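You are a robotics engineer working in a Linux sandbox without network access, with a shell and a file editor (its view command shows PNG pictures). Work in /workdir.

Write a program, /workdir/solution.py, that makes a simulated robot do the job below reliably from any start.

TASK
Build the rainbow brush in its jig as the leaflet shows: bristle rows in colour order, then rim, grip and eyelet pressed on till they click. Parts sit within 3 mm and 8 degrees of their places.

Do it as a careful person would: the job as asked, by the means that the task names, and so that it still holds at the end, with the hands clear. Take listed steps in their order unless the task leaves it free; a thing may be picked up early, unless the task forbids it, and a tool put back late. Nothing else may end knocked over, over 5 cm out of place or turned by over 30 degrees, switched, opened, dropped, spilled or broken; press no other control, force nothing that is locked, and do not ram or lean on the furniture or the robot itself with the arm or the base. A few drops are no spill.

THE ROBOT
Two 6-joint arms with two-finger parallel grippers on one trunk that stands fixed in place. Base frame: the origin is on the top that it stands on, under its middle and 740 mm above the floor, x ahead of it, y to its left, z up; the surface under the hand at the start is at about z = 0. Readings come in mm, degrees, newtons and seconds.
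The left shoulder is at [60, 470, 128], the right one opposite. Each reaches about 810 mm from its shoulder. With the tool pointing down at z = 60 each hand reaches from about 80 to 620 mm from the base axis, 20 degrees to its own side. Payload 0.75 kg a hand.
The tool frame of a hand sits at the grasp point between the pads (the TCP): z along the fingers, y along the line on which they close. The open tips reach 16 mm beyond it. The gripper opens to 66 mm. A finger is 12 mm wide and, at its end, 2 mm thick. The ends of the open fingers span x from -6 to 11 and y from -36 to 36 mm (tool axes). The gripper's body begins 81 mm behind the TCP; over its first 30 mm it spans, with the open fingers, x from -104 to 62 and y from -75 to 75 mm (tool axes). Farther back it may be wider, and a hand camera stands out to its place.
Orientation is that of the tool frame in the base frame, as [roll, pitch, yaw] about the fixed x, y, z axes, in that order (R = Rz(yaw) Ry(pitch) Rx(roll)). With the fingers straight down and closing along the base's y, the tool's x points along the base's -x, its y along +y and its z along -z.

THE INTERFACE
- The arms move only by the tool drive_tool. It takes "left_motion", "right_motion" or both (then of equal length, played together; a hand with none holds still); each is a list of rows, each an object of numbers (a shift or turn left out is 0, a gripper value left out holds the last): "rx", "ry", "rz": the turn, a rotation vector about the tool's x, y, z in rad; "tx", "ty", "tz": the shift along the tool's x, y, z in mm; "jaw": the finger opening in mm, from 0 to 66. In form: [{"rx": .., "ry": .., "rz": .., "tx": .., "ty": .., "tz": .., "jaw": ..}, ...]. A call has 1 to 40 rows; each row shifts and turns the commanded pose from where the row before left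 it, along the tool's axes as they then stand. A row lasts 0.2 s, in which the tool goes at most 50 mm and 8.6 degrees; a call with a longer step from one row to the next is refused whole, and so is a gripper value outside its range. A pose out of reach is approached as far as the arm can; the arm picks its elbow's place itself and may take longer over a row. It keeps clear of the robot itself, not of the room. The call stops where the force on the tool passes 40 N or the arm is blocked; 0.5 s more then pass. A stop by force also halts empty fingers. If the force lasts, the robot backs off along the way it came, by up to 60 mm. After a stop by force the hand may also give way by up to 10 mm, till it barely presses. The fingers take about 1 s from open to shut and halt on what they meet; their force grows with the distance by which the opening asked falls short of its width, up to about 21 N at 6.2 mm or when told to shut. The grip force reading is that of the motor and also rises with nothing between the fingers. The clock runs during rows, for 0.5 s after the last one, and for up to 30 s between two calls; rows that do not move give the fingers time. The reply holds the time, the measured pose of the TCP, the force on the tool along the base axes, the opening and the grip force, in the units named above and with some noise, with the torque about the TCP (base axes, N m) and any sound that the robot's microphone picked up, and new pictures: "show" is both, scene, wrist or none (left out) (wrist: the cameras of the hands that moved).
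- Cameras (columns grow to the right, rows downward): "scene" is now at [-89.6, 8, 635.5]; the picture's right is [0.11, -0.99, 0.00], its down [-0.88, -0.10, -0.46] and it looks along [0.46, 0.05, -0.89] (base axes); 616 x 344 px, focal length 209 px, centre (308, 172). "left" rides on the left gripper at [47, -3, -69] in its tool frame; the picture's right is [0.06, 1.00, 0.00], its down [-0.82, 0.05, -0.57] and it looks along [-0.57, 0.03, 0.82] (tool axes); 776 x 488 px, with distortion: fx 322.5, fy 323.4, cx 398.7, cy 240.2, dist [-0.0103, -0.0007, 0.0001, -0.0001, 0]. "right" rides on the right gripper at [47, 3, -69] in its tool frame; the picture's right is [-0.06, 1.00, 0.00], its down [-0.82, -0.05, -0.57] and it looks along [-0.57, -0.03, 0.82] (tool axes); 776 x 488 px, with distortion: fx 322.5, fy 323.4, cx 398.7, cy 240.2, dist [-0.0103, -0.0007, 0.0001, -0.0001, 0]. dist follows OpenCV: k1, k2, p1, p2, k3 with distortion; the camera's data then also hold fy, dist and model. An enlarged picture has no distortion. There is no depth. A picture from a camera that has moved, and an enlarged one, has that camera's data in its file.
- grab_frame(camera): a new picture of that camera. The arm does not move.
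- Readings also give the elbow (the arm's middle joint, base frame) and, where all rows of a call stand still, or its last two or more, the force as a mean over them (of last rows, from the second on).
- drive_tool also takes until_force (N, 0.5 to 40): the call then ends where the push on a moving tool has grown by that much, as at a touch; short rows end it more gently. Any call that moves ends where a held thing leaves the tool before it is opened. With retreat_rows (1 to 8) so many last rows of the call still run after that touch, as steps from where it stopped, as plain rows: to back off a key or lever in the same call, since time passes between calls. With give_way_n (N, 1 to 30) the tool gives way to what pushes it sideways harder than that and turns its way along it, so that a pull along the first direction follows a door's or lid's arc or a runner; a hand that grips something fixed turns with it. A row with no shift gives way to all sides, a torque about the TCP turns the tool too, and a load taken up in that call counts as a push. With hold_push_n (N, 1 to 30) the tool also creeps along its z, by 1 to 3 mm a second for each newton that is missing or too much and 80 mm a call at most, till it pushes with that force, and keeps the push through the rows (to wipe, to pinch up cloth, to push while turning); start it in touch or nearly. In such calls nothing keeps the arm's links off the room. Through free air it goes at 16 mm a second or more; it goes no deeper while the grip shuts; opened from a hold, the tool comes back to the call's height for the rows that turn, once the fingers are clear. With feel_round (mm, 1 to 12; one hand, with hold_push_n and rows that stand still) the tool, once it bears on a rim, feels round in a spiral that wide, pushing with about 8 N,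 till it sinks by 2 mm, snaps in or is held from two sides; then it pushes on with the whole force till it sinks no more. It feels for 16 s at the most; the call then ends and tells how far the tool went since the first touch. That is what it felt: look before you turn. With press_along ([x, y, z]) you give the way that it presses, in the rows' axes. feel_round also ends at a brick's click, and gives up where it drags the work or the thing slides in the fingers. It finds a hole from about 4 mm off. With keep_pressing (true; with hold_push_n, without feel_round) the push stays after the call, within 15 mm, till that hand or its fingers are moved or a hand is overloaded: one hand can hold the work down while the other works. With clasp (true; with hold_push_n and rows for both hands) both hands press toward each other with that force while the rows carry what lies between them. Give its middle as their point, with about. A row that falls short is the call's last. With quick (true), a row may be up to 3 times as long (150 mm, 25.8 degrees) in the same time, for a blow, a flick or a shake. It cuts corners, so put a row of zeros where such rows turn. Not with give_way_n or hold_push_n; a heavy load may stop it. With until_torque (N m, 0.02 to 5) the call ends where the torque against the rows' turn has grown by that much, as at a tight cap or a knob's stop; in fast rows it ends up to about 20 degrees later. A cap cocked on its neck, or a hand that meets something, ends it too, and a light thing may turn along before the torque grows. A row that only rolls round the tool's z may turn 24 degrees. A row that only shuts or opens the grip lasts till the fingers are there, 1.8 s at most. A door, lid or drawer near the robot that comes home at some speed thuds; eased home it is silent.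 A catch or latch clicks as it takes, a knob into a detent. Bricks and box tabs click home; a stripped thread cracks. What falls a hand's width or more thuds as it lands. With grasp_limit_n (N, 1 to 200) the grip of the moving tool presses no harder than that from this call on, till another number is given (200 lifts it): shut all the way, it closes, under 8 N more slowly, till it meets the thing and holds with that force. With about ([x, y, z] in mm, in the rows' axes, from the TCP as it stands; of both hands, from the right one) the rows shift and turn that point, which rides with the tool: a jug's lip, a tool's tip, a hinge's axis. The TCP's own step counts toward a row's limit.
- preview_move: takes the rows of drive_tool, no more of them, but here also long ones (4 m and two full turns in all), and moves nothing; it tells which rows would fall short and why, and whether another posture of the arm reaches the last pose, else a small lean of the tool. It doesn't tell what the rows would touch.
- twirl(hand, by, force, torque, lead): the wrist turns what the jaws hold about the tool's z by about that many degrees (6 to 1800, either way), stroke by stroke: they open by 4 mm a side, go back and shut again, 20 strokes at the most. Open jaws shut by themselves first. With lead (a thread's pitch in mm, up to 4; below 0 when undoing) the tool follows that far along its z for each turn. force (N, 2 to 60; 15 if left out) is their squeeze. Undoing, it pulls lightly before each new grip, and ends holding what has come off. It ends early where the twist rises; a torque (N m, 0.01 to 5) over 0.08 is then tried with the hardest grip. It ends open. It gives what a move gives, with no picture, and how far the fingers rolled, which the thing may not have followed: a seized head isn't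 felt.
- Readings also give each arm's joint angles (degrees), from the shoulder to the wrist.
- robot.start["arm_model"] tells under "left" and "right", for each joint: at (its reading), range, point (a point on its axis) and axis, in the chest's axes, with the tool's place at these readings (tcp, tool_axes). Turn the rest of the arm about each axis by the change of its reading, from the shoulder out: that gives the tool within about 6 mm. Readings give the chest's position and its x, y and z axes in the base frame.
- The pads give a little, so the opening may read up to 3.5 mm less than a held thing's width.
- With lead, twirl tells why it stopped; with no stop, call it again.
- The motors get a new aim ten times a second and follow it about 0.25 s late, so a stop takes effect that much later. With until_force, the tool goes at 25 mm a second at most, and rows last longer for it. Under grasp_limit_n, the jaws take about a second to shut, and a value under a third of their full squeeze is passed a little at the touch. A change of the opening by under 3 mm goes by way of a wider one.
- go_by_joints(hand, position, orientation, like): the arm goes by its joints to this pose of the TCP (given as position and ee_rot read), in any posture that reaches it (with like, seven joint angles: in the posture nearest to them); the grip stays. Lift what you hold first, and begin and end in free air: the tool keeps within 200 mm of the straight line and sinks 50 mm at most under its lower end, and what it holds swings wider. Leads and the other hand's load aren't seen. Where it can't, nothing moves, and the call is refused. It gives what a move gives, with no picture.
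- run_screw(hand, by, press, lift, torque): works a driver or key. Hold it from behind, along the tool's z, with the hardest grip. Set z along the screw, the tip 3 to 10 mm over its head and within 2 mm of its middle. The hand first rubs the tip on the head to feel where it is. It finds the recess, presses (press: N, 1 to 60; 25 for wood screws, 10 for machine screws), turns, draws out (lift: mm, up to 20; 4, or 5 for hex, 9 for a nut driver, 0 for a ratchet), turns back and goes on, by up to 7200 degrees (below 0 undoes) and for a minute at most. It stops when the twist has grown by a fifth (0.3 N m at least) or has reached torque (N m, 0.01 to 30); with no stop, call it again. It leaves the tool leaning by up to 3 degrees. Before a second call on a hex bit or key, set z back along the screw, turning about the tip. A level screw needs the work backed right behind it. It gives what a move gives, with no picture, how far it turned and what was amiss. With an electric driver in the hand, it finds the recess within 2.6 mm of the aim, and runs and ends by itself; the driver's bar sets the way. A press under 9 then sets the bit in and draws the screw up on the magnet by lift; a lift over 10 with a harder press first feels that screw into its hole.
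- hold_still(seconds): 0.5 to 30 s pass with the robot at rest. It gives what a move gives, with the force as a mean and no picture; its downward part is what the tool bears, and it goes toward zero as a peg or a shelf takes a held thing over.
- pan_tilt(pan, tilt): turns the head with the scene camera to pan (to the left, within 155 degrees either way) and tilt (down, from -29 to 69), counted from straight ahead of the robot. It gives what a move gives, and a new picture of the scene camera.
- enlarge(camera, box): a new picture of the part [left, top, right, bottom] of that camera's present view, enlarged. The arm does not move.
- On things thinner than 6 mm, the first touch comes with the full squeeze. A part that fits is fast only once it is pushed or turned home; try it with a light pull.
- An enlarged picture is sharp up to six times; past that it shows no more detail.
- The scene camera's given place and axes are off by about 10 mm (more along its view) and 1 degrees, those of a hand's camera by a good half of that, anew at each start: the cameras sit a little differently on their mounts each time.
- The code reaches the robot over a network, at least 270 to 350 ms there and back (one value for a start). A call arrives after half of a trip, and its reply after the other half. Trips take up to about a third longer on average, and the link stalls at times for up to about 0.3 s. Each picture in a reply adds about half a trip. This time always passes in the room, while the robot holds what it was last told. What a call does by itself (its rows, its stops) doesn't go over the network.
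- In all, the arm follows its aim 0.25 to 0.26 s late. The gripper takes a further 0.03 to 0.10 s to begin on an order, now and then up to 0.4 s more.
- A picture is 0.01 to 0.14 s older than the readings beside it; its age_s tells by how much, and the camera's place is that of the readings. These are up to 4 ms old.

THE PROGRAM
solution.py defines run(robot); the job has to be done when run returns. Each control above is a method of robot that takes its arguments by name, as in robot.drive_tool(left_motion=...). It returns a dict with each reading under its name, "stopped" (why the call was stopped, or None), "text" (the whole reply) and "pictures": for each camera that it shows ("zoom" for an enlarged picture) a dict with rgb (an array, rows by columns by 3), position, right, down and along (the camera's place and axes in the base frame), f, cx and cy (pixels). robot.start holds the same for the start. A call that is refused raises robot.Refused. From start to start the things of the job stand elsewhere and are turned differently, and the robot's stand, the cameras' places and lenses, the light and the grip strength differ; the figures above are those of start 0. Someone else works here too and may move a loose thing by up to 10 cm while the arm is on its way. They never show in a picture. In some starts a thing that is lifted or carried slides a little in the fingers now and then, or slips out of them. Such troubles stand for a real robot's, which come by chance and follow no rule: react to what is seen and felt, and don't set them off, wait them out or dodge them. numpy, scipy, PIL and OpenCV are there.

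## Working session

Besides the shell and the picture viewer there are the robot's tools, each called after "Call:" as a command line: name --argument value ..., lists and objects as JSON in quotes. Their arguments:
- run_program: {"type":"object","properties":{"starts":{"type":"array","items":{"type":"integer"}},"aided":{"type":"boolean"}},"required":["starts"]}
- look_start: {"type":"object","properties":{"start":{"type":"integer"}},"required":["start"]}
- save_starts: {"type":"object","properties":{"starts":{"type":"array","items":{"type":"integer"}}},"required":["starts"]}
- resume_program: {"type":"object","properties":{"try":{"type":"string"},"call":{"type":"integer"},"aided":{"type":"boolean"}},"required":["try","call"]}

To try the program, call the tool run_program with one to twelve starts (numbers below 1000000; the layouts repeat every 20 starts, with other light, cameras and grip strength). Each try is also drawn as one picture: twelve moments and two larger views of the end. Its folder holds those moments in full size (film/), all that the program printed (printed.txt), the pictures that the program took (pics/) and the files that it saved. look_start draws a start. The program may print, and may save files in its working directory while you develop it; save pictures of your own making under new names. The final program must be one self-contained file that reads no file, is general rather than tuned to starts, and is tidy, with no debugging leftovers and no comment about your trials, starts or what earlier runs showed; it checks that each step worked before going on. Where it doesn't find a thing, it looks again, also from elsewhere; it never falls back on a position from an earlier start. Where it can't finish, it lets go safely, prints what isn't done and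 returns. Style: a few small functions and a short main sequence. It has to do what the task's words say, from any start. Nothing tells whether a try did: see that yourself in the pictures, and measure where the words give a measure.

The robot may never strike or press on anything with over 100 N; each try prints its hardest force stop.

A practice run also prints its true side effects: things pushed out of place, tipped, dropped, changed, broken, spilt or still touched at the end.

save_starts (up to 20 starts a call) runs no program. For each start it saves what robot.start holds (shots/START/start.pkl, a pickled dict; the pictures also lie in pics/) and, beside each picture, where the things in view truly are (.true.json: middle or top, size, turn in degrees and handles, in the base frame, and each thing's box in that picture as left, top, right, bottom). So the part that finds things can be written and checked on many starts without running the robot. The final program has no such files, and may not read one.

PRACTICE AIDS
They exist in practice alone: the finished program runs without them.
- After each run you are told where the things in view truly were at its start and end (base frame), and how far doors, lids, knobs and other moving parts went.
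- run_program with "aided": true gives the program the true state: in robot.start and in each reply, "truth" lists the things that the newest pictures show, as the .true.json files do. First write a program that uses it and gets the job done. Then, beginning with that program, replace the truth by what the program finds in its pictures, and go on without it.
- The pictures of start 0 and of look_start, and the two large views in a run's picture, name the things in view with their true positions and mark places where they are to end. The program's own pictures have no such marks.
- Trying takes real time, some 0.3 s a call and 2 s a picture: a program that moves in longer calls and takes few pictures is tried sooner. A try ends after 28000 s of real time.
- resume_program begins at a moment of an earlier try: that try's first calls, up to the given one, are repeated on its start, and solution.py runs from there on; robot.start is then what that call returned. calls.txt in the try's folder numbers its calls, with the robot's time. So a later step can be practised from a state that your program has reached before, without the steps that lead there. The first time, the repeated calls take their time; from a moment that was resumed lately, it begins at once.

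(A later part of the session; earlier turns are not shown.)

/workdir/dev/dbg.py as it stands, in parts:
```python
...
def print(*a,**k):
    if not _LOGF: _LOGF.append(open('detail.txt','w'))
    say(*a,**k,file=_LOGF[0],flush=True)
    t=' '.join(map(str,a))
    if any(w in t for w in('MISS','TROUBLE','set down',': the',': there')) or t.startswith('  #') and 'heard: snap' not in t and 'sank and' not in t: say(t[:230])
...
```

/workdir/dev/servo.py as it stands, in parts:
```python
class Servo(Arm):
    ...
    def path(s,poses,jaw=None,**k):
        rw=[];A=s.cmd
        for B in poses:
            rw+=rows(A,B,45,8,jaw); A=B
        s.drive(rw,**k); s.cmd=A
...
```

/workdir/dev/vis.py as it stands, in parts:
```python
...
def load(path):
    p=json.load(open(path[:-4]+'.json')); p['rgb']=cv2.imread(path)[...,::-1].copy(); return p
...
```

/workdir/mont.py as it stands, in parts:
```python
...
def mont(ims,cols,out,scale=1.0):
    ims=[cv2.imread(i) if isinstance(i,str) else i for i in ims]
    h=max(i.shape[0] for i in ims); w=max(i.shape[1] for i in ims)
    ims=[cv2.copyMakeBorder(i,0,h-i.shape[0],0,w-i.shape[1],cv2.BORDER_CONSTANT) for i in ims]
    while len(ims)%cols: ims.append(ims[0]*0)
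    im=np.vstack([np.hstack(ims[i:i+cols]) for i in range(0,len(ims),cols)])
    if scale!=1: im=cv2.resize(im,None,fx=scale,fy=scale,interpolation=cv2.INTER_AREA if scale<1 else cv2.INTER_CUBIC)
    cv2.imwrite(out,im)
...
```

```bash
cd /workdir && cat src/e_parts.py src/f_bench.py
```

```text
# ------------------------------------------------------------------ the parts

class Part:
    """A part of the brush. Its frame lies in the middle of its underside; the fingers close along its y axis."""

    slips = (0, 0, 6), (0, 4.5, 0), (0, 9, 0)   # (x, y, turn) by which a fit to a picture is apt to be off

    def __init__(self, name, solids, colour, home, depth, lead, tilt, slack, height, holds, turns=(0, 180)):
        self.name, self.solids, self.coloured, self.home = name, solids, solids, home
        self.hue, self.hue_range, self.saturation = colour
        self.size = np.ptp(np.vstack(solids), axis=0)
        self.depth = depth                      # from where it enters its seat down to where it is home
        self.lead = np.array(lead, float)       # the point that enters first
        self.tilt = np.array(tilt, float)       # how it is tilted to enter
        self.slack = np.array([*slack, 0])      # how far from the wall of its seat it is set down
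        self.height = height                    # where the fingertips take it
        self.holds = holds                      # places (x, y, turn, width) to take it by; it is fitted by the first
        self.turns = turns                      # the turns about z that leave it the same

    def grasp(self, lean, hold):
        return flat(*hold[:3], self.height) @ pose(turn=(0, lean, 0)) @ DOWN

    def outline(self, view, T):
        return view.silhouette(T, self.solids)

    def seated(self):
        """What is still seen of the part when it is home."""
        rest, surface = copy.copy(self), self.depth - 0.3 if self in ROWS + [GRIP] else 0
        rest.solids, rest.coloured = ([np.maximum(solid, (-99, -99, surface)) for solid in s] for s in (self.solids, self.coloured))
        return rest


class Eyelet(Part):
    """It is known by its top and the hole in that; its polished sides show only against something pale."""

    slips = (3, 0, 0), (0, 3, 0), (6, 0, 0)

    def __init__(self, *data, **more):
        super().__init__(*data, **more)
        self.coloured = [self.solids[0][self.solids[0][:, 2] > 12]]

    def outline(self, view, T):
        points, directions = view.silhouette(T, self.solids, 2)
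        uv, n = view.normals(T, points, directions)
        hole, clear = oval(2.6, 2.6, 14, n=24), (points[:, 2] > 12.4) | (pixel(view.grey, uv + 6 * n) > 9)
        return np.vstack([points[clear], hole]), np.vstack([directions[clear], np.cross(hole, (0, 0, 1))])


def bristle_row(k, colour, hue, hue_range, count, pitch):
    length = SLOT_LENGTHS[k] - 0.8
    return Part(colour + " bristle row", row_solids(length, count, pitch), (hue, hue_range, 0.12 if colour == "purple" else 0.25),
                flat(HEAD + 14 * (k - 3), 0, 0, 15), 9, (4.5, length / 2, 0), (-120 / length, 12, 0), (-1.4, -1.6), 15,
                [(0, 0, 0, (count - 1) * pitch + 2), (0, 0, 90, 6.5)])


ROWS = [bristle_row(k, *row) for k, row in enumerate([
    ("red", 1, 6, 4, 5.33), ("orange", 16, 6, 6, 4.78), ("yellow", 48, 8, 7, 4.42), ("green", 103, 12, 7, 4.45),
    ("teal", 185, 12, 7, 4.42), ("blue", 229, 11, 6, 4.78), ("purple", 261, 11, 4, 5.33)])]
RIM = Part("brush rim", rim_solids(), (327, 15, 0.08), flat(HEAD, 0, 0, 20), 4, (50, 17, 0), (-2, 1.5, 0), (1.2, 1.2), 4.5,
           [(0, 0, 0, 58), (0, 23.3, 0, 11), (0, -23.3, 0, 11), (56.6, 0, 90, 11), (-56.6, 0, 90, 11)])
GRIP = Part("handle grip", [block(60, 15, 11, 2)], (327, 15, 0.08), flat(POCKET, 0, 0, 16), 4, (30, 7.5, 0), (-8, 2.5, 0), (-1.6, -1.4), 7,
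            [(0, 0, 0, 15), (20, 0, 0, 15), (-20, 0, 0, 15)])
EYELET = Eyelet("hanging eyelet", eyelet_solids(), (39, 12, 0.2), flat(HOLE, 0, 0, 14), 6, (0, 0, 0), (0, 0, 0), (0, 0), 7,
                [(0, 0, 0, 18)], range(0, 360, 30))
PARTS = ROWS + [RIM, GRIP, EYELET]


# ------------------------------------------------------------------ measuring an arm against the jig

def solve_arm(arm, sights, mount, mount_spread):
    """Finds the joint offsets, the camera's mount and the jig's place that agree best with all sights of the jig."""
    def model(x):
        return mount @ pose(x[6:9], x[9:12]), arm.jig @ flat(*x[12:])

    def misses(x):
        camera, jig = model(x)
        out = [x / np.r_[1, 1, 1, 3, 3, 3, [mount_spread] * 3, 0.5, 0.5, 0.5, 20, 20, 3]]
        for q, T in sights:
            E, centre = inv(jig) @ forward(arm.side, q + x[:6]) @ camera @ T, apply(inv(T), (0, 0, 150))
            out += [(apply(E, centre) - centre) / 0.6, turn_of(E) / 0.25]
        return np.concatenate(out)

    x = least_squares(misses, np.zeros(15), loss="soft_l1").x
    arm.offsets, (arm.mount, arm.jig) = x[:6], model(x)
    arm.residual = abs(misses(x)[15:]).max()  # DEBUG


def jig_viewpoints(arm, used):
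    """Poses from which the arm sees the jig, those most unlike the used ones first."""
    poses = [arm.facing(apply(arm.jig, (x, 0, 22)), yaw, distance, lean) for x in (-70, -10, 54)
             for yaw in range(90, 271, 20) for distance in (160, 190) for lean in (-25, 0, 12)]
    poses = [T for T in poses if T[2, 3] > 70 and arm.reaches(T) and arm.room(T) > 45]
    if not poses:
        return []
    angles = np.array([joints(arm.side, T) for T in poses + used]) * (2, 1, 1, 2, 2, 0.4)
    new, old = angles[:len(poses)], angles[len(poses):]
    rank = -norm(new[:, None] - old, axis=2).min(1) if used else norm(new - new.mean(0), axis=1)
    return [poses[k] for k in np.argsort(rank)]


def hide_fitted(view, jig, fitted):
    for part in fitted:
        view.hide(inv(view.camera) @ jig @ part.home, part.solids, 8)


def calibrate(arm, fitted):
    views, sights, used, gains = [], [], [], []
    while len(sights) < 5:
        if len(views) == 12:
            raise Trouble("the %s camera does not find the jig" % arm.side)
        poses = jig_viewpoints(arm, used)
        used.append(poses[arm.go(poses, 100, jaw=66)])
        views.append(arm.look())
        T, share = fit_jig(views[-1], inv(views[-1].camera) @ arm.jig, 60 if len(sights) > 2 else 150, (20, 20, 20, 5, 5, 5))
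        if share > 0.65:
            sights.append((joints(arm.side, views[-1].reading), T))
            gains.append(white_balance(views[-1], T))
            solve_arm(arm, sights, arm.read_mount, 5)
    views[0].grey, views[0].hidden[:] = np.max([view.grey for view in views], 0), 0
    fingers, share = fit_fingers(views[0], inv(arm.read_mount), arm.value("opening"))
    solve_arm(arm, sights, inv(fingers) if share > 0.6 else arm.mount, 0.2)
    arm.balance, arm.measured = np.median(gains, 0), True
    print("cal", arm.side, len(views), "res %.1f" % arm.residual, arm.offsets)  # DEBUG


# ------------------------------------------------------------------ the table

class Bench:
    """The two arms, and what the head's camera has told about the table."""

    def __init__(self, robot):
        self.robot, self.arms = robot, [Arm(robot, side) for side in SHOULDERS]
        self.eye, self.balance = None, 1        # the head's camera: its corrected pose and its white balance
        self.jig = self.leaflet = self.clutter = None
        self.leads = {}                         # for each loose part, the points where it may be
        self.fitted = []

    def park(self, but=None):
        for arm in self.arms:
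            if arm is not but:
                arm.park()

    def call(self, arm):
        """Gets an arm ready for work and the other one out of its way."""
        self.park(but=arm)
        if not arm.measured:
            calibrate(arm, self.fitted)
        arm.swing(arm.where())

    def frame_for(self, arm):
        """Leads from the head's idea of the table to that of an arm."""
        return level(arm.jig) @ inv(self.jig)

    def overview(self):
        """A sharp picture of all that the head sees, put together from nine enlarged ones."""
        tiles = [self.robot.enlarge(camera="scene", box=[u, v, u + 206, v + 115])["pictures"]["zoom"]
                 for v in (0, 114, 228) for u in (0, 205, 410)]
        first = tiles[0]
        rgb = np.zeros(np.multiply(first["rgb"].shape, (3, 3, 1)), np.uint8)
        for tile in tiles:
            k = first["f"] / tile["f"]
            place = np.array([[k, 0, first["cx"] - k * tile["cx"]], [0, k, first["cy"] - k * tile["cy"]]])
            cv2.warpAffine(np.array(tile["rgb"], np.uint8), place, rgb.shape[1::-1], rgb, borderMode=cv2.BORDER_TRANSPARENT)
        return dict(first, rgb=rgb)

    def set_up(self):
        """Finds the jig, the leaflet and the parts."""
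        self.park()
        for pan, tilt in ((0, 64), (20, 60), (-20, 60), (0, 52)):
            frame = View(self.robot.pan_tilt(pan=pan, tilt=tilt)["pictures"]["scene"])
            picture = self.overview()
            view = View(picture)
            rough = inv(view.camera) @ find_pale(frame, jig_plan, range(-180, 0, 5))
            T, share = best(fit_jig(view, rough @ flat(0, 0, turn), 24, (20, 20, 20, 1, 1, 3)) for turn in (0, 180))
            if share > 0.6:
                break
        else:
            raise Trouble("the brush is not seen in its jig")
        self.jig = flat(*on_plane(view, inv(view.camera), view.project(T[:3, 3]), 0)[:2], yaw_of(view.camera @ T))
        self.balance = white_balance(view, T)
        self.eye = frame.camera = self.jig @ inv(T)
        self.leaflet = find_pale(frame, leaflet_plan, range(-130, -50, 2))
        for arm in self.arms:
            arm.jig, arm.leaflet = self.jig, inv(self.jig) @ self.leaflet
        self.survey(picture)

    def prepare(self, view, frame):
        """Readies a picture for the search for loose parts."""
        view.mark_glare()
        view.hide(inv(view.camera) @ frame @ self.jig, [JIG_BLOCK, BRUSH_BLOCK], 2)
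        view.hide(inv(view.camera) @ frame @ self.leaflet, [LEAFLET_BLOCK], 8)
        return view

    def survey(self, picture=None):
        """Finds out anew where the loose parts may be, and where the table is bare."""
        self.park()
        frame = View(self.robot.grab_frame(camera="scene")["pictures"]["scene"])
        view = View(picture or self.overview(), self.balance)
        frame.camera = view.camera = self.eye
        self.clutter = clutter(frame)
        self.prepare(view, np.eye(4))
        for part in sorted(set(PARTS) - set(self.fitted), key=lambda part: -part.size.max()):
            fits = sightings(view, part)
            self.leads[part] = [T[:3, 3] for T, _ in fits]
            if fits and fits[0][1] > 0.3 and part is not ROWS[2]:
                view.hide(inv(view.camera) @ fits[0][0], part.solids, 2)
        print("survey", ncall(), {p.name[:5]: (self.leads[p][0][:2].round().tolist(), len(self.leads[p])) if self.leads[p] else None for p in PARTS if p not in self.fitted})  # DEBUG

    def is_bare(self, part, T):
        """Whether a part can stand here, with room for the fingers."""
        x, y = (np.linspace(-size / 2 - 20, size / 2 + 20, int(size / 3) + 14) for size in part.size[:2])
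        points = apply(T, np.array(np.meshgrid(x, y, 0)).reshape(3, -1).T) * (1, 1, 0) + (0, 0, 1)
        return not pixel(self.clutter, (points @ inv(MAP).T)[:, :2]).any()


def sightings(view, part):
    """Poses at which the part may stand, each with its score; the likeliest first."""
    fits = []
    for misfit, point in patches(view, part)[:10]:
        T, share = fit_standing(view, part, point, 14)
        fits.append((T if share > 0.3 else pose(point), share - 0.2 * misfit))
    return sorted(fits, key=lambda fit: -fit[1])
```

```bash
cd /workdir && cat src/g_work.py
```

```text
# ------------------------------------------------------------------ finding and taking a part

def leads(part, bench, doubted):
    """Points where a part may be: the last known one, then those of a new survey, then what the hand cameras see."""
    def fresh(points):
        return [point for point in points if all(norm(point - other) > 15 for other in doubted)]

    yield from bench.leads[part][:1]
    bench.survey()
    yield from (fresh(bench.leads[part]) or bench.leads[part])[:3]
    for arm in bench.arms:
        bench.call(arm)
        out = np.sign(SHOULDERS[arm.side][1])
        for x, y in ((500, 330), (250, 330), (250, 100), (500, 100), (30, 160), (-60, 330)):
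            bench.call(arm)
            for view in islice(arm.views_of(np.array([x, y * out, 0.]), 280), 1):
                fits = sightings(bench.prepare(view, bench.frame_for(arm)), part)
                yield from fresh([apply(inv(bench.frame_for(arm)), T[:3, 3]) for T, score in fits if score > 0.2])[:2]


def arms_for(part, point, bench):
    """The arms that may get to a point; one that can also fit the part comes first."""
    def distance(arm):
        return norm((point - SHOULDERS[arm.side])[:2])

    arms = sorted((arm for arm in bench.arms if distance(arm) < 680), key=distance)
    return sorted(arms, key=lambda arm: distance(arm) > 570 or not fitting_ways(arm, part))


def find(arm, part, point, bench):
    """Looks for a part at a point, from up to two sides. Gives its pose, or None."""
    point = apply(bench.frame_for(arm), point)
    for view in islice(arm.views_of(point, 190), 2):
        view.mark_glare()
        place, share = fit_standing(view, part, point, 22)
        if share > 0.45:
            return place
    return None


def see_standing(arm, part, guess):
    """The pose of a part that stands close under the hand."""
    view = arm.look()
    view.mark_glare()
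    guesses = [inv(view.camera) @ guess @ flat(0, 0, yaw) for yaw in sorted(range(-16, 17, 4), key=abs)]
    T, share = fit_part(view, part, guesses, 60, (5, 5, 3, 0.5, 0.5, 5))
    if share < 0.6:
        raise Trouble("the %s is not where it was" % part.name)
    return level(view.camera @ T)


def pick(arm, part, place, grasp, width):
    """Takes a part from above it."""
    for _ in range(4):
        place = see_standing(arm, part, place)
        off = inv(place @ grasp) @ arm.where()
        if norm((arm.where() - place @ grasp)[:2, 3]) < 2.5 and norm(turn_of(off)) < 3 and norm(off[:3, 3]) < 24:
            break
        arm.move(raised(place @ grasp, 18))
    arm.grip(width + 14)
    arm.sink_to(place @ grasp)
    held = inv(arm.where()) @ place
    arm.grip(0)
    print("  shut", ncall(), "width %.1f" % width, arm.value("opening"), tv(held @ grasp))  # DEBUG
    if not -5 < arm.value("opening") - width < 3:
        raise Trouble("the fingers have missed the " + part.name)
    arm.part, arm.held = part, pose((0, -(held @ grasp)[1, 3], 0)) @ held


def take(arm, part, place, ways):
    """Takes a part in the first of the ways (lean, hold) that the arm can get to. Tells which that is, or gives None."""
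    for k, (lean, hold) in enumerate(ways):
        grasp = part.grasp(lean, hold)
        places = sorted((place @ flat(0, 0, turn) for turn in part.turns), key=lambda T: abs(joints(arm.side, T @ grasp)[5]))
        chosen = arm.try_going([raised(T @ grasp, 24) for T in places], below=28)
        if chosen is not None:
            pick(arm, part, places[chosen], grasp, hold[3])
            return k
    return None


# ------------------------------------------------------------------ carrying a part

def see_held(arm, view, shape):
    """Measures how the part sits in the fingers, where it may have slid."""
    T, share = fit_part(view, shape, [inv(arm.mount) @ arm.held], 16, (3, 3, 3, 3, 3, 3))
    if share < 0.6:
        guesses = [inv(arm.mount) @ pose((0, 0, dz), (0, turn, 0)) @ arm.held for turn in range(-30, 31, 10) for dz in (0, 6)]
        T, share = best([(T, share), fit_part(view, shape, guesses, 50, (5, 5, 5, 4, 8, 4))])
    if share < 0.5:
        raise Trouble("the %s is not in the fingers as it should be" % shape.name)
    arm.held = arm.mount @ T


def carry(arm, places):
    """Carries the held part above the brush's height to the first of the poses that it can get to. Tells which that is."""
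    height = 52 - apply(DOWN @ arm.held, np.vstack(arm.part.solids))[:, 2].min()
    return arm.go([T @ inv(arm.held) for T in places], height, 10)


def let_go(arm):
    arm.move(arm.where())
    arm.grip(arm.value("opening") + 14)
    arm.part = arm.held = None
    arm.rise(30)


def set_down(arm, bench):
    """Puts the held part on a bare spot from which an arm can take it for fitting."""
    part, frame = arm.part, bench.frame_for(arm)
    ways = [(other, part.grasp(lean, part.holds[0])) for other in bench.arms for _, lean in fitting_ways(other, part)[:1]]
    here = apply(inv(frame), arm.where()[:3, 3])

    def suits(T):
        return arm.reaches(raised(frame @ T, 40) @ inv(arm.held)) and bench.is_bare(part, T) and any(
            all(other.reaches(T @ flat(x, y, 0, 40) @ grasp) for x in (-20, 20) for y in (-20, 20)) for other, grasp in ways)

    spots = [np.array([x, y, 0]) for x in range(90, 520, 20) for y in range(-340, 341, 20) if np.hypot(x, y) > 170]
    spots.sort(key=lambda spot: norm(spot - here) + 1.5 * norm(spot - bench.jig[:3, 3]))
    places = list(islice((T for spot in spots for yaw in range(0, 360, 30) if suits(T := flat(*spot[:2], yaw))), 24))
    place = places[carry(arm, [raised(frame @ T, 10) for T in places])]
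    see_held(arm, arm.look(), part)
    arm.move(raised(frame @ place, -1) @ inv(arm.held), 4)
    let_go(arm)
    bench.leads[part] = [place[:3, 3]]
    print("  set down", ncall(), tv(place), tr(part.name))  # DEBUG


# ------------------------------------------------------------------ fitting a part

def entering(part, home, offset, tilt=1):
    """The pose of a part whose leading point lies at this offset from the mouth of its seat."""
    return home @ pose(part.lead + (0, 0, part.depth) + offset, part.tilt * tilt) @ pose(-part.lead)


def fitting_ways(arm, part):
    """The (home, lean) pairs with which this arm can fit the part, best first."""
    ways = []
    for lean in (8, 0, 16, 24):
        for turn in (0,) if part in ROWS else part.turns:
            home, grasp = part.home @ flat(0, 0, turn), part.grasp(lean, part.holds[0])
            poses = [arm.jig @ home @ grasp] + [entering(part, arm.jig @ home, (0, 0, dz)) @ grasp for dz in (0, 28)]
            if all(arm.reaches(T) for T in poses):
                ways.append((abs(joints(arm.side, poses[0])[5]) // 60, len(ways), home, lean))
    return [way[2:] for way in sorted(ways)]


def see_jig(arm, view, fitted):
    hide_fitted(view, arm.jig, fitted)
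    T, share = fit_jig(view, inv(view.camera) @ arm.jig, 0, (3, 3, 3, 2, 2, 2))
    if share < 0.6:
        T, share = best([(T, share), fit_jig(view, inv(view.camera) @ arm.jig, 30, (3, 3, 3, 2, 2, 2))])
    if share < 0.5:
        raise Trouble("the brush is not seen in its jig")
    arm.jig = view.camera @ T


class Fitting:
    """The way of the held part into its seat."""

    def __init__(self, arm, home, fitted):
        self.arm, self.part, self.home, self.fitted = arm, arm.part, home, fitted

    def hand(self, offset, dz, tilt=1):
        return entering(self.part, self.arm.jig @ self.home, offset + np.array([0, 0, dz]), tilt) @ inv(self.arm.held)

    def lead(self):
        """Where the leading point is, from the mouth of the seat."""
        place = inv(self.arm.jig @ self.home) @ self.arm.where() @ self.arm.held
        return apply(place, self.part.lead) - self.part.lead - (0, 0, self.part.depth)

    def look(self, shape):
        view = self.arm.look()
        see_held(self.arm, view, shape)
        view.hide(inv(self.arm.mount) @ self.arm.held, shape.solids)
        see_jig(self.arm, view, self.fitted)

    def line_up(self):
        self.look(self.part)
        for dz in (6, 4, 4, 4):
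            self.arm.move(self.hand(self.part.slack, dz), 6)
            self.look(self.part)
            print("  hover", ncall(), self.lead() - self.part.slack, "held", tv(DOWN @ self.arm.held))  # DEBUG
            if norm((self.lead() - self.part.slack)[:2]) < 1.5:
                break

    def tilt_in(self):
        """Sets the leading edge into the seat, pushes it to the wall, and levels the part on the way down."""
        arm, slack = self.arm, self.part.slack
        push, steps = -(arm.jig @ self.home)[:3, :3] @ np.sign(slack), np.linspace(0, 1, 5)[1:]
        arm.move(self.hand(slack, -1.5), 3)
        print("  dip", self.lead(), arm.value("force"))  # DEBUG
        arm.follow([self.hand(slack / 2, -2.5), self.hand(0, -3), self.hand(0, -4)], [push, push * 1.8, push * 1.8])
        print("  push", self.lead(), arm.value("force"))  # DEBUG
        arm.follow([self.hand(0, -4 - (self.part.depth - 3) * s, 1 - s) for s in steps], [push * 1.8 * (1 - s) for s in steps])
        print("  level", self.lead(), arm.value("force"), arm.heard, tr(self.part.name, "brush body"))  # DEBUG

    def press(self):
        """Presses harder and harder, till the part clicks."""
        for force in (5, 10, 15, 20):
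            if not self.clicked():
                self.arm.follow([self.hand(0, -self.part.depth, 0)], [np.array([0, 0, -force])])
                print("  press", force, self.lead(), self.arm.value("force"), self.arm.heard, tr(self.part.name))  # DEBUG

    def feel_in(self):
        """Feels for the hole in a small spiral and pushes the part home."""
        self.arm.move(self.hand(0, 2), 3)
        print("  over", self.lead(), tr(self.part.name, "brush body"))  # DEBUG
        self.arm.send([{}] * 5, hold_push_n=15, feel_round=4, press_along=(-self.arm.where()[2, :3]).tolist())
        print("  felt", self.lead(), self.arm.heard, tr(self.part.name, "brush body"))  # DEBUG

    def clicked(self):
        return "snap" in self.arm.heard or "click" in self.arm.heard

    def attempt(self):
        """Tells whether the part has gone home."""
        self.line_up()
        self.arm.heard = ""
        if self.part is EYELET:
            self.feel_in()
            return self.clicked()
        self.tilt_in()
        if self.part in ROWS:
            self.look(self.part.seated())
            print("  seen", self.lead())  # DEBUG
            return self.lead()[2] < -self.part.depth / 2
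        if self.lead()[2] < -1:
            self.press()
        return self.clicked()

    def do(self):
        carry(self.arm, [entering(self.part, self.arm.jig @ self.home, self.part.slack + (0, 0, 26))])
        for _ in range(4):
            if self.attempt():
                return let_go(self.arm)
            print("  MISS", self.part.name, ncall())  # DEBUG
            self.arm.move(self.arm.where())
            self.arm.rise(14 - self.lead()[2], step=5)
        raise Trouble("the %s does not go into its seat" % self.part.name)


def is_home(arm, part, fitted):
    """Looks whether a part that has just been let go sits in its place."""
    arm.grip(66)
    view = arm.look()
    bare = copy.copy(view)
    bare.hidden = view.hidden.copy()
    see_jig(arm, bare, fitted + [part])
    T, share = fit_part(view, part.seated(), [inv(view.camera) @ arm.jig @ part.home], 16, (2, 2, 2, 2, 2, 2))
    off = inv(arm.jig @ part.home) @ view.camera @ T
    print("  home?", ncall(), "%.2f" % share, tv(off), tr(part.name, "brush body"))  # DEBUG
    return share > 0.5 and norm(off[:2, 3]) < 3 and abs(off[2, 3]) < 5 and tilt_of(off) < 7


# ------------------------------------------------------------------ the job

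def fetch(part, bench, doubted):
    """Finds a part and takes it. Gives the arm, and the home for the part as it is held, if that arm can fit it so."""
    for point in leads(part, bench, doubted):
        for arm in arms_for(part, point, bench):
            bench.call(arm)
            place = find(arm, part, point, bench)
            if place is None:
                break
            bench.leads[part] = []
            doubted.append(point)
            ways = [(home, lean) for home, lean in fitting_ways(arm, part)[:6]
                    if arm.can_be_at(arm.jig @ home @ part.grasp(lean, part.holds[0]))]
            chosen = take(arm, part, place, [(lean, part.holds[0]) for _, lean in ways])
            if chosen is not None:
                return arm, ways[chosen][0]
            if take(arm, part, place, [(lean, hold) for lean in (0, 12, -12, 24, -24) for hold in part.holds]) is not None:
                return arm, None
    raise Trouble("the %s is not found where an arm can take it" % part.name)


def make_safe(bench):
    """Gets the hands free and into the clear."""
    for arm in bench.arms:
        if arm.aim is None:
            continue
        arm.send([{}] * 3)
        if arm.part and arm.value("opening") > 3:
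            arm.rise(15)
            set_down(arm, bench)
        elif arm.where()[2, 3] < 60 or arm.stopped:
            let_go(arm)
        arm.part = None


def install(part, bench):
    """Tells whether the part has been fitted."""
    doubted = []
    for _ in range(7):
        try:
            arm, home = fetch(part, bench, doubted)
            if home is None:
                set_down(arm, bench)
                continue
            Fitting(arm, home, bench.fitted).do()
            if is_home(arm, part, bench.fitted):
                return True
        except Trouble as trouble:
            print("%s: %s" % (part.name, trouble))
            print("  TROUBLE", ncall(), tr(part.name))  # DEBUG
            if ncall() > 800: return False  # DEBUG
            make_safe(bench)
    return False


def build(bench):
    for part in PARTS[len(bench.fitted):]:
        print("==", part.name, ncall()); ckpt(part.name.split()[0 if part in ROWS else 1], b=bench)  # DEBUG
        if not install(part, bench):
            break
        bench.fitted.append(part)
    bench.park()
```

```bash
cd /workdir && cat dev/dbg.py dev/x_common.py dev/e23.py dev/e24.py dev/ed.py dev/calls.py mk.sh rep.sh last.sh mont.py; ls; ls runs | tail -30
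```

```text
import pickle, base64, sys, time
LOG=[]
say=print; _LOGF=[]
def print(*a,**k):
    if not _LOGF: _LOGF.append(open('detail.txt','w'))
    say(*a,**k,file=_LOGF[0],flush=True)
    t=' '.join(map(str,a))
    if any(w in t for w in('MISS','TROUBLE','set down',': the',': there')) or t.startswith('  #') and 'heard: snap' not in t and 'sank and' not in t: say(t[:230])
def strip(r):
    r=dict(r)
    if 'pictures' in r: r['pictures']={k:{a:b for a,b in v.items() if a!='rgb'} for k,v in r['pictures'].items()}
    return r
def heard(r): return [l for l in r['text'].split('\n') if not l.startswith(('left_','right_','time_s','chest','head','right joints','left joints'))]
class Rec:
    def __init__(s, robot): s.r=robot; s.start=robot.start; s.Refused=robot.Refused; LOG.append(('start',{},strip(robot.start)))
    def __getattr__(s,n):
        f=getattr(s.r,n)
        def g(**k):
            r=f(**k); LOG.append((n,k,strip(r)))
            if n in('drive_tool','go_by_joints','hold_still') and (r['stopped'] or 'sound' in r or 'heard' in r['text']): print('  #%d'%ncall(),r['stopped'],heard(r))
            return r
        return g
BASE=[0]
def ncall(): return BASE[0]+len(LOG)-1
def ckpt(tag,**objs):
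    class P(pickle.Pickler):
        def persistent_id(s,o):
            if isinstance(o,Rec): return 'robot'
            if isinstance(o,np.ndarray) and o.size>200000: return 'big'
            if type(o).__name__ in('Part','Eyelet'): return o.name
            if isinstance(o,type) and o.__name__ in('Arm','Bench','Job'): return 'class '+o.__name__
    P(open('ck_%s.pkl'%tag,'wb'),protocol=4).dump((ncall(),objs)); print('CKPT',tag,ncall())
def restore(robot):
    import io
    class U(pickle.Unpickler):
        def persistent_load(s,p): return robot if p=='robot' else None if p=='big' else globals()[p[6:]] if p.startswith('class ') else [q for q in PARTS if q.name==p][0]
    BASE[0],d=U(io.BytesIO(base64.b64decode(STATE))).load()
    return d
def tv(T): return np.r_[T[:3,3],turn_of(T)].round(1)
def show(a,tag=''):
    print(tag,'#%d'%ncall(),'t',a.reply['time_s'],'tips',a.where()[:3,3].round(1),'F',a.value('force'),'o',a.value('opening'),a.value('gripper_force'),a.reply['stopped'] or '',heard(a.reply))
def save(view,name,*items):
    im=np.clip(view.rgb[...,::-1],0,255).astype(np.uint8).copy()
    for T,P in items:
        if isinstance(P,list): P=view.silhouette(T,P)[0]
        if isinstance(P,Part): P=P.outline(view,T)[0]
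        if not len(P): continue
        uv=view.project(apply(T,P))
        for (u,v),s in zip(uv,view.sees(uv)):
            if s: cv2.circle(im,(int(u*16),int(v*16)),10,(0,255,255),-1,cv2.LINE_AA,4)
    cv2.imwrite('o%03d_%s.jpg'%(ncall(),name),im)
def truth(name):
    for n,k,r in LOG[::-1]:
        for t in r.get('truth') or []:
            if t['name']==name: return t
def tr(*names): return [(t['centre'],t['yaw'],t['tilt']) if t else None for t in map(truth,names)]
def tpose(t): return flat(t['centre'][0],t['centre'][1],t['yaw'])
def run(robot):
    np.set_printoptions(suppress=True,linewidth=200,precision=2)
    try: main(Rec(robot))
    finally: pickle.dump(LOG,open('log.pkl','wb'))
P={p.name.split()[0 if 'row' in p.name else 1]:p for p in PARTS}
_fp,_fj,_ff=fit_part,fit_jig,fit_fingers
def small(v): return v.f>500 and v.camera[2,3]>450
def fit_part(v,p,*a,**k):
    T,sh=_fp(v,p,*a,**k)
    if not small(v): save(v,'p',(T,p)); print(' #%d'%ncall(),p.name.split()[0],'%.2f'%sh,tv(v.camera@T))
    return T,sh
def fit_jig(v,*a,**k):
    T,sh=_fj(v,*a,**k); save(v,'j',(T,JIG_EDGES[0])); print(' #%d'%ncall(),'jig %.2f'%sh,tv(v.camera@T)); return T,sh
def fit_fingers(v,G,o):
    T,sh=_ff(v,G,o); print(' fingers %.2f'%sh,tv(inv(G)@T)); return T,sh
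def main(robot):
    if 'STATE' in globals(): b=restore(robot)['b']
    else: b=Bench(robot); b.set_up()
    build(b); say('fitted',len(b.fitted),'calls',ncall())
def true_lead():
    e,b=truth('hanging eyelet'),truth('brush body')
    if not e or not b: return None
    return (np.array([-(e['centre'][1]-b['centre'][1]-101), e['centre'][0]-b['centre'][0], e['centre'][2]-27]).round(1).tolist(), e['tilt'])
def setp(lead,tilt,slack):
    EYELET.lead,EYELET.tilt,EYELET.slack=np.array(lead,float),np.array(tilt,float),np.array([*slack,0.])
def touch(f):
    a=f.arm; setp((0,0,0),(0,0,0),(0,0))
    off=f.home[:3,:3].T@(-4,0,0)
    a.move(f.hand(off,3),4); a.move(f.hand(off,-5),3); f.look(f.part)
    place=a.where()@a.held; jig=a.jig@f.home
    low=apply(inv(jig)@place,f.part.solids[1])[:,2].min()-f.part.depth
    ray=place[:3,3]-(a.where()@a.mount)[:3,3]; before=f.lead()
    a.held=inv(a.where())@pose(ray*-low/ray[2])@place
    print(' touch',before,'->',f.lead(),true_lead(),a.value('force'),'held',tv(DOWN@a.held))
    a.move(a.where()); a.rise(4,step=3)
def main(robot):
    b=Bench(robot); b.set_up(); EYELET.height=6.5
    for _ in range(4):
        try:
            a,home=fetch(EYELET,b,[])
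        except Trouble as t: say(t); make_safe(b); continue
        if home is not None: break
        set_down(a,b)
    else: return
    f=Fitting(a,home,[]); print('home',tv(home))
    carry(a,[entering(EYELET,a.jig@home,(0,0,26))])
    res=[]
    try:
      for m in 'F Tx F Tx F Tx F Tx'.split():
        setp((0,0,0),(0,0,0),(0,0)); f.look(f.part); a.move(f.hand(0,9),6); f.look(f.part); print('held',tv(DOWN@a.held))
        if m=='F':
            a.sink_to(f.hand(0,1)); print(' over',f.lead(),true_lead())
            a.send([{}]*5,hold_push_n=9,feel_round=4,press_along=(-a.where()[2,:3]).tolist())
            print('  ',heard(a.reply)[0][:70])
        else:
            if m=='Tx': setp((-5,0,0),(0,-18,0),(2.5,0))
            else: setp((0,5,0),(-18,0,0),(0,-2.5))
            if not a.reaches(f.hand(0,0)): setp(-EYELET.lead,-EYELET.tilt,-EYELET.slack[:2])
            a.move(f.hand(EYELET.slack,11),6); a.sink_to(f.hand(EYELET.slack,3)); print(' hover',f.lead()-EYELET.slack)
            f.tilt_in()
        t=true_lead() or ([0,0,99],0); print('RES',m,f.lead(),t,a.heard); res.append('%s:%s/%d%s'%(m,t[0][2],t[1],a.heard))
        a.heard=''
        a.move(a.where()); a.rise(16-f.lead()[2],step=4)
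    except Trouble as t: say(t)
    say(' '.join(res))
def edit(p,*pairs):
    s=open(p).read()
    for a,b in pairs:
        assert s.count(a)==1,(p,s.count(a),a)
        s=s.replace(a,b)
    open(p,'w').write(s)
def cut(p,a,b,new):
    s=open(p).read(); i=s.index(a); j=s.index(b,i+1) if b else len(s)
    open(p,'w').write(s[:i]+new+s[j:])
import pickle,numpy as np,sys
L=pickle.load(open(sys.argv[1]+'/log.pkl','rb')); base=int(sys.argv[4]) if len(sys.argv)>4 else 0
for k in range(int(sys.argv[2]),min(int(sys.argv[3])+1,len(L)+base)):
    n,a,r=L[k-base]
    side='right' if 'right_motion' in a or a.get('hand')=='right' else 'left'
    rows=a.get(side+'_motion') or []
    t=[l for l in r['text'].split('\n') if not l.startswith(('left_','right_','time_s','chest','head','right joints','left joints'))]
    if n=='enlarge': print(k,n); continue
    print(k,n,side,len(rows),{x:y for x,y in a.items() if 'motion' not in x and x not in('like','hand')}, np.round([sum(q.get(c,0) for q in rows) for c in('tx','ty','tz')],1),[q['jaw'] for q in rows if 'jaw' in q], *( [r[side+'_position'],r[side+'_joint angles'],r[side+'_force']] if side+'_position' in r else []),' | '.join(t)[:400])
#!/bin/bash
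# mk.sh experiment.py [checkpoint.pkl]
cd /workdir; cat src/[a-g]_*.py dev/dbg.py > solution.py
[ -n "$2" ] && echo "STATE='$(base64 -w0 $2)'" >> solution.py
cat dev/x_common.py $1 >> solution.py
#!/bin/bash
d=${1:-$(./last.sh)}; grep -v '^ #.*\[\|CKPT' $d/detail.txt | cut -c1-160; grep '^ #.*\[' $d/detail.txt | awk '{printf "%s:%s:%s ", $1,$2,$3}'
#!/bin/bash
cd /workdir; d=$(ls -d runs/* | tail -1); echo $d
import sys,cv2,numpy as np
def mont(ims,cols,out,scale=1.0):
    ims=[cv2.imread(i) if isinstance(i,str) else i for i in ims]
    h=max(i.shape[0] for i in ims); w=max(i.shape[1] for i in ims)
    ims=[cv2.copyMakeBorder(i,0,h-i.shape[0],0,w-i.shape[1],cv2.BORDER_CONSTANT) for i in ims]
    while len(ims)%cols: ims.append(ims[0]*0)
    im=np.vstack([np.hstack(ims[i:i+cols]) for i in range(0,len(ims),cols)])
    if scale!=1: im=cv2.resize(im,None,fx=scale,fy=scale,interpolation=cv2.INTER_AREA if scale<1 else cv2.INTER_CUBIC)
    cv2.imwrite(out,im)
if __name__=='__main__':
    mont(sys.argv[4:],int(sys.argv[2]),sys.argv[1],float(sys.argv[3]))
dev
last.sh
mk.sh
mont.py
old
pics
rep.sh
runs
shots
solution.py
src
start0
v
034_start103
034_start106
034_start108
034_start109
034_start111
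034_start113
035_start101
035_start104
036_start101
036_start104
037_start100
037_start102
037_start103
037_start105
037_start107
037_start109
037_start111
037_start113
038_start100
038_start101
038_start103
038_start105
038_start107
038_start109
039_start100
039_start102
039_start103
039_start105
039_start107
039_start109
```

View /workdir/start0/pics/000_scene.png

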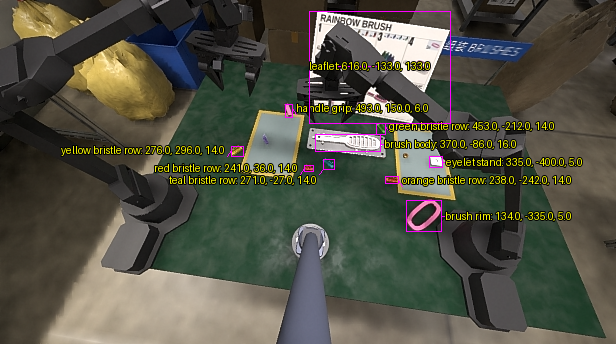

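```bash
cd /workdir && cat > dev/moved.py <<'E'
import pickle,numpy as np,sys
for d in sys.argv[1:]:
    try: L=pickle.load(open(d+'/log.pkl','rb'))
    except Exception as e: print(d,'no log'); continue
    last={}; out=[]
    for k,(n,a,r) in enumerate(L):
        for t in r.get('truth') or []:
            c=np.array(t['centre'],float)
            if t['name'] in last:
                k0,c0,t0=last[t['name']]
                near=min(np.linalg.norm(np.array(r[s+'_position'])-c) for s in('left','right')) if 'left_position' in r else 999
                if c0[2]<16 and c[2]<16 and (np.linalg.norm(c-c0)>12 or abs(t['tilt']-t0)>20): out.append('%s #%d-%d d%.0f tilt %s'%(t['name'][:9],k0,k,np.linalg.norm(c-c0),t['tilt']))
            last[t['name']]=(k,c,t['tilt'])
    print(d,len(L),out)
E
python3 dev/moved.py runs/035* runs/036* runs/037* runs/038* runs/039* | cut -c1-400
```

```text
runs/035_start101 279 []
runs/035_start104 234 []
runs/036_start101 513 []
runs/036_start104 1790 []
runs/037_start100 679 []
runs/037_start102 789 []
runs/037_start103 953 ['hanging e #447-448 d9 tilt 90']
runs/037_start105 590 []
runs/037_start107 952 ['hanging e #566-567 d6 tilt 60']
runs/037_start109 740 []
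runs/037_start111 503 []
runs/037_start113 158 []
runs/038_start100 145 []
runs/038_start101 186 []
runs/038_start103 62 []
runs/038_start105 144 []
runs/038_start107 140 []
runs/038_start109 184 []
runs/039_start100 177 ['hanging e #46-47 d93 tilt 58']
runs/039_start102 64 []
runs/039_start103 136 []
runs/039_start105 66 []
runs/039_start107 137 []
runs/039_start109 136 []
```

```bash
cd /workdir && python3 dev/moved.py runs/0[0-3][0-9]* | grep -v '\[\]' | cut -c1-300; grep -h "TROUBLE\|: the" runs/037_start1{00,09,13}/detail.txt | cut -c1-200 | head -30; ls runs/037_start100 | grep -v '^o[0-9]' ; tail -5 runs/037_start100/printed.txt
```

```text
runs/002_start1 no log
runs/003_start12 no log
runs/004_start12 no log
runs/034_start109 142 ['brush rim #79-80 d95 tilt 0']
runs/034_start113 108 ['hanging e #104-105 d71 tilt 0']
runs/037_start103 953 ['hanging e #447-448 d9 tilt 90']
runs/037_start107 952 ['hanging e #566-567 d6 tilt 60']
runs/039_start100 177 ['hanging e #46-47 d93 tilt 58']
hanging eyelet: the hanging eyelet does not go into its seat
  TROUBLE 574 [([370.0, 13.0, 37.0], 171.0, 4)]
hanging eyelet: the right arm does not get where it is sent
  TROUBLE 625 [([356.0, -6.0, 28.0], -97.0, 5)]
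hanging eyelet: the brush is not seen in its jig
  TROUBLE 470 [([373.0, 20.0, 35.0], -57.0, 1)]
hanging eyelet: the hanging eyelet does not go into its seat
  TROUBLE 545 [([374.0, 22.0, 31.0], 73.0, 2)]
hanging eyelet: the hanging eyelet does not go into its seat
  TROUBLE 626 [([375.0, 13.0, 30.0], -165.0, 2)]
hanging eyelet: the hanging eyelet is not in the fingers as it should be
  TROUBLE 674 [([372.0, 15.0, 40.0], -40.0, 19)]
hanging eyelet: the hanging eyelet is not in the fingers as it should be
  TROUBLE 732 [([362.0, 17.0, 36.0], 49.0, 55)]
yellow bristle row: there is no free path for the left arm
  TROUBLE 155 [([213.0, 95.0, 14.0], -17.0, 1)]
calls.txt
ck_blue.pkl
ck_eyelet.pkl
ck_green.pkl
ck_grip.pkl
ck_orange.pkl
ck_purple.pkl
ck_red.pkl
ck_rim.pkl
ck_teal.pkl
ck_yellow.pkl
detail.txt
film
film.png
log.pkl
pics
printed.txt
solution.py
  MISS hanging eyelet 620
hanging eyelet: the right arm does not get where it is sent
  TROUBLE 625 [([356.0, -6.0, 28.0], -97.0, 5)]
  set down 636 [ 290. -100.    0.    0.    0.    0.] [([286.0, -84.0, 7.0], -7.0, 0)]
fitted 10 calls 678
```

```bash
cd /workdir && grep -n "hanging [01]" runs/039_start100/detail.txt | head -12; grep -n "hanging [01]" runs/037_start103/detail.txt | head -30; ls runs/039_start100/pics | tail -30 | tr '\n' ' '
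```

```text
11: #38 hanging 0.99 [ 346.7 -300.1   -1.8    0.    -0.     0. ]
12: #48 hanging 0.11 [ 351.9 -282.9   -2.3    0.    -0.  -150. ]
14: #71 hanging 0.68 [ 265.6 -353.9   -0.4   -0.    -0.     0. ]
15: #81 hanging 0.62 [ 266.8 -352.7   -1.7    0.    -0.  -150. ]
16: #83 hanging 0.60 [ 266.8 -352.5   -1.7    0.    -0.  -150. ]
18: #106 hanging 0.69 [ 265.9 -353.8   -0.7   -0.    -0.     0. ]
19: #116 hanging 0.58 [ 266.7 -352.5   -1.5   -0.    -0.  -150. ]
21: #139 hanging 0.76 [ 266.3 -353.8   -1.2   -0.    -0.    -0. ]
22: #149 hanging 0.65 [ 267.2 -352.4   -1.9   -0.    -0.  -150. ]
23: #151 hanging 0.66 [ 267.  -352.6   -2.1    0.     0.  -150. ]
26: #159 hanging 0.65 [380.    9.1  47.8   1.2   0.9 -91.2]
28: #161 hanging 0.68 [377.2  12.2  25.7   0.2  -0.1 -91.1]
209: #411 hanging 0.83 [ 85.1 -57.4  -1.5  -0.1   0.    4. ]
210: #421 hanging 0.86 [ 84.7 -57.1  -0.4  -0.   -0.  -86. ]
212: #428 hanging 0.86 [318.3  74.   44.4  -1.3  -1.3 -84.5]
214: #430 hanging 0.85 [316.9  69.1  26.6  -0.9   0.4 -90.4]
221: #436 hanging 0.63 [319.2  73.5  32.6   1.9   0.4 -90.7]
223: #438 hanging 0.43 [317.9  70.3  28.2  -1.1  -0.3 -96.5]
224: #438 hanging 0.40 [318.7  78.4  22.6  14.5  11.  -90.1]
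227: #445 hanging 0.52 [225.2   5.8  12.   -0.9  -0.1   5.2]
228: #445 hanging 0.65 [227.    5.9  14.1   0.1   7.2   5.3]
230: #458 hanging 0.25 [211.2  -2.6  -0.1   0.   -0.   20. ]
231: #462 hanging 0.21 [207.2  14.5  -0.1   0.    0.   -0.1]
233: #481 hanging 0.19 [ 280.  -356.     0.     0.     0.    10.2]
234: #485 hanging 0.23 [ 277.2 -336.7   -0.    -0.     0.    20.2]
235: #490 hanging 0.40 [216.1   0.5   0.2  -0.   -0.    9.9]
236: #494 hanging 0.64 [213.8   8.5   0.3   0.    0.   19.8]
237: #504 hanging 0.37 [213.1   9.6   1.    0.   -0.  -96.1]
241: #527 hanging 0.21 [ 280.  -356.3    0.1    0.     0.     0.2]
242: #531 hanging 0.21 [ 277.2 -357.2   -0.     0.     0.    10. ]
243: #536 hanging 0.13 [ 418.8 -298.    -0.1   -0.    -0.     9.9]
244: #540 hanging 0.21 [ 429.2 -301.5   -0.1   -0.     0.     0.1]
245: #545 hanging 0.09 [ 345.4 -215.6   -0.     0.    -0.    20.1]
246: #549 hanging 0.05 [ 390.3 -217.1   -0.1   -0.    -0.    19.7]
247: #558 hanging 0.06 [318.4 145.5  -0.1  -0.   -0.   20. ]
248: #563 hanging 0.00 [699.1 183.4   0.   -0.   -0.    0. ]
249: #563 hanging 0.46 [ 279.1 -330.8    1.6    0.    -0.     0. ]
250: #563 hanging 0.03 [ 244.3 -278.5   -0.    -0.    -0.    20. ]
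251: #571 hanging 0.16 [ 277.4 -336.3   -0.1   -0.     0.    20.1]
252: #575 hanging 0.30 [ 294.6 -335.8   -0.4    0.     0.    20.2]
253: #583 hanging 0.01 [ 398.6 -333.8   -0.1   -0.     0.    20. ]
254: #583 hanging 0.51 [ 272.5 -197.8   -0.4    0.     0.    20. ]
147_zoom.json 147_zoom.png 148_zoom.json 148_zoom.png 149_zoom.json 149_zoom.png 150_zoom.json 150_zoom.png 151_zoom.json 151_zoom.png 152_zoom.json 152_zoom.png 153_zoom.json 153_zoom.png 154_zoom.json 154_zoom.png 160_zoom.json 160_zoom.png 171_zoom.json 171_zoom.png 173_zoom.json 173_zoom.png 182_zoom.json 182_zoom.png 184_zoom.json 184_zoom.png 192_zoom.json 192_zoom.png 194_zoom.json 194_zoom.png 
```

```bash
cd /workdir && cat > dev/crop.py <<'E'
import sys,cv2,numpy as np
sys.path.insert(0,'/workdir')
from mont import mont
# crop.py out cols size files... : crops round the overlay dots
ims=[]
for f in sys.argv[4:]:
    im=cv2.imread(f); m=(im[...,0]<90)&(im[...,1]>200)&(im[...,2]>200)
    ys,xs=np.nonzero(m); s=int(sys.argv[3])
    c=(int(np.median(xs)),int(np.median(ys))) if len(xs) else (im.shape[1]//2,im.shape[0]//2)
    im=cv2.resize(cv2.getRectSubPix(im,(s,s),c),(300,300),interpolation=cv2.INTER_CUBIC)
    cv2.putText(im,f.split('start')[-1][:12],(2,12),0,0.45,(255,255,255),1); ims.append(im)
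mont(ims,int(sys.argv[2]),sys.argv[1])
E
python3 dev/crop.py v/a.jpg 4 200 runs/039_start100/o{038,071,081,149}_p.jpg runs/037_start103/o{421,494,504}_p.jpg runs/039_start100/o159_p.jpg
```

```text
(no output)
```

View /workdir/v/a.jpg

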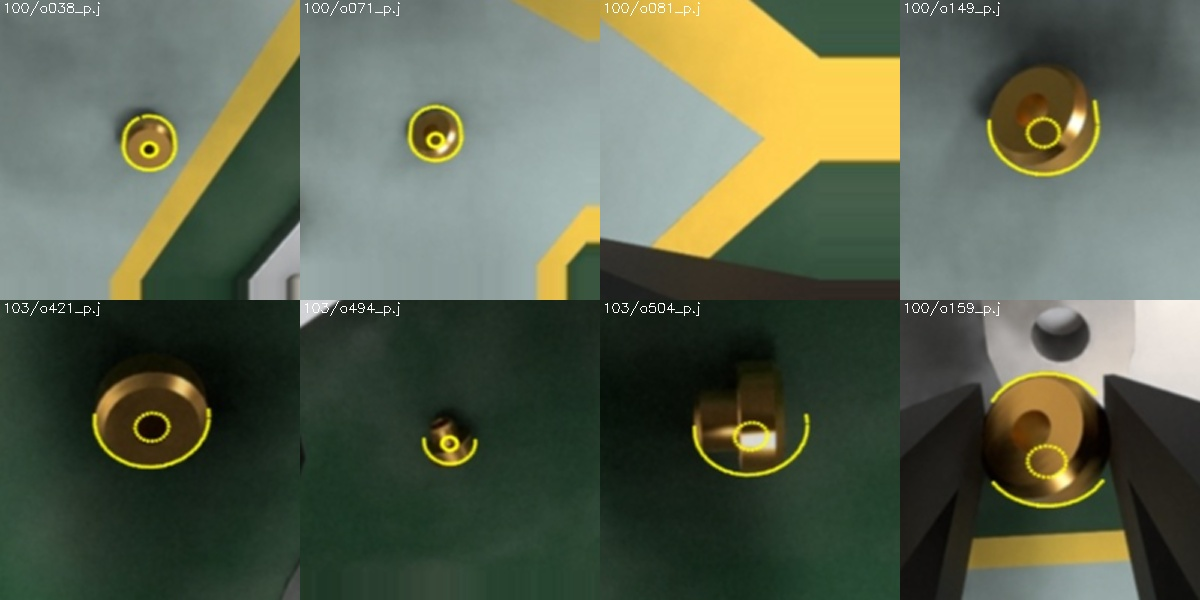

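```bash
cd /workdir && cat dev/lib.py; grep -v '^ #.*\[' runs/037_start113/detail.txt | cut -c1-260 | tail -12; grep -v '^ #.*\[' runs/037_start111/detail.txt | cut -c1-200 | grep -A40 "== brush rim" | head -50; python3 mont.py v/a.jpg 2 1 runs/037_start113/pics/$(ls runs/037_start113/pics | grep scene.png | head -2 | tail -1) runs/037_start111/pics/$(ls runs/037_start111/pics | grep scene.png | head -2| tail -1)
```

```text
import glob,pickle,json,os,sys
exec(''.join(open(f).read() for f in sorted(glob.glob('/workdir/src/[a-g]_*.py'))))
exec(open('/workdir/dev/dbg.py').read())
del print
np.set_printoptions(suppress=True,linewidth=200,precision=2)
def pic(path):
    j=json.load(open(path[:-4]+'.json')); j['rgb']=cv2.imread(path)[...,::-1]; return j
def zooms(d):
    """call number -> picture file"""
    L=pickle.load(open(d+'/log.pkl','rb')); calls=[i for i,(n,k,r) in enumerate(L) if n=='enlarge']
    return dict(zip(calls,sorted(glob.glob(d+'/pics/*zoom.png')))),L
PN={p.name:p for p in PARTS}
def kept(f):
    d=pickle.load(open(f,'rb')); v=View.__new__(View); v.__dict__.update(d); v.rgb=v.rgb.astype(np.float32); v.grey=np.sqrt(v.rgb.mean(2)+5); v.part=PN[v.part]; v.glare=0*v.grey; return v
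  dip [-0.94 -1.81 -1.7 ] [1.7, -0.4, 5.8]
  push [-0.35  1.32 -3.35] [-4.1, 5.6, 5.5]
  level [-0.28  0.67 -8.49] [-1.1, -5.7, 2.7]  [([171.0, -112.0, 29.0], 90.0, 1), ([171.0, -87.0, 16.0], -90.0, 0)]
  seen [ 0.37  1.03 -7.81]
  home? 102 0.88 [ 0.7  0.3  0.9  0.8 -1.2  0.1] [([171.0, -112.0, 29.0], 90.0, 0), ([171.0, -86.0, 16.0], -90.0, 0)]
== yellow bristle row 102
CKPT yellow 102
 fingers 1.00 [ 7.7 -3.9  3.7  0.2  0.4  0.5]
cal left 9 res 2.8 [ 0.   -0.43 -0.05 -1.09  0.99 -0.91]
  shut 155 width 28.5 27.8 [-0.   0.3 -0.3 -0.2  0.2 -0.1]
yellow bristle row: there is no free path for the left arm
  TROUBLE 155 [([213.0, 95.0, 14.0], -17.0, 1)]
== brush rim 403
CKPT rim 403
brush rim: the right arm does not get where it is sent
  TROUBLE 424 [([-60.0, -361.0, 5.0], 106.0, 0)]
brush rim: the right arm does not get where it is sent
  TROUBLE 430 [([-60.0, -361.0, 5.0], 106.0, 0)]
brush rim: there is no free path for the right arm
  TROUBLE 442 [([-60.0, -361.0, 5.0], 106.0, 0)]
brush rim: there is no free path for the right arm
  TROUBLE 454 [([-60.0, -361.0, 5.0], 106.0, 0)]
brush rim: there is no free path for the right arm
  TROUBLE 466 [([-60.0, -361.0, 5.0], 106.0, 0)]
brush rim: there is no free path for the right arm
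  TROUBLE 478 [([-60.0, -361.0, 5.0], 106.0, 0)]
brush rim: there is no free path for the right arm
  TROUBLE 490 [([-60.0, -361.0, 5.0], 106.0, 0)]
```

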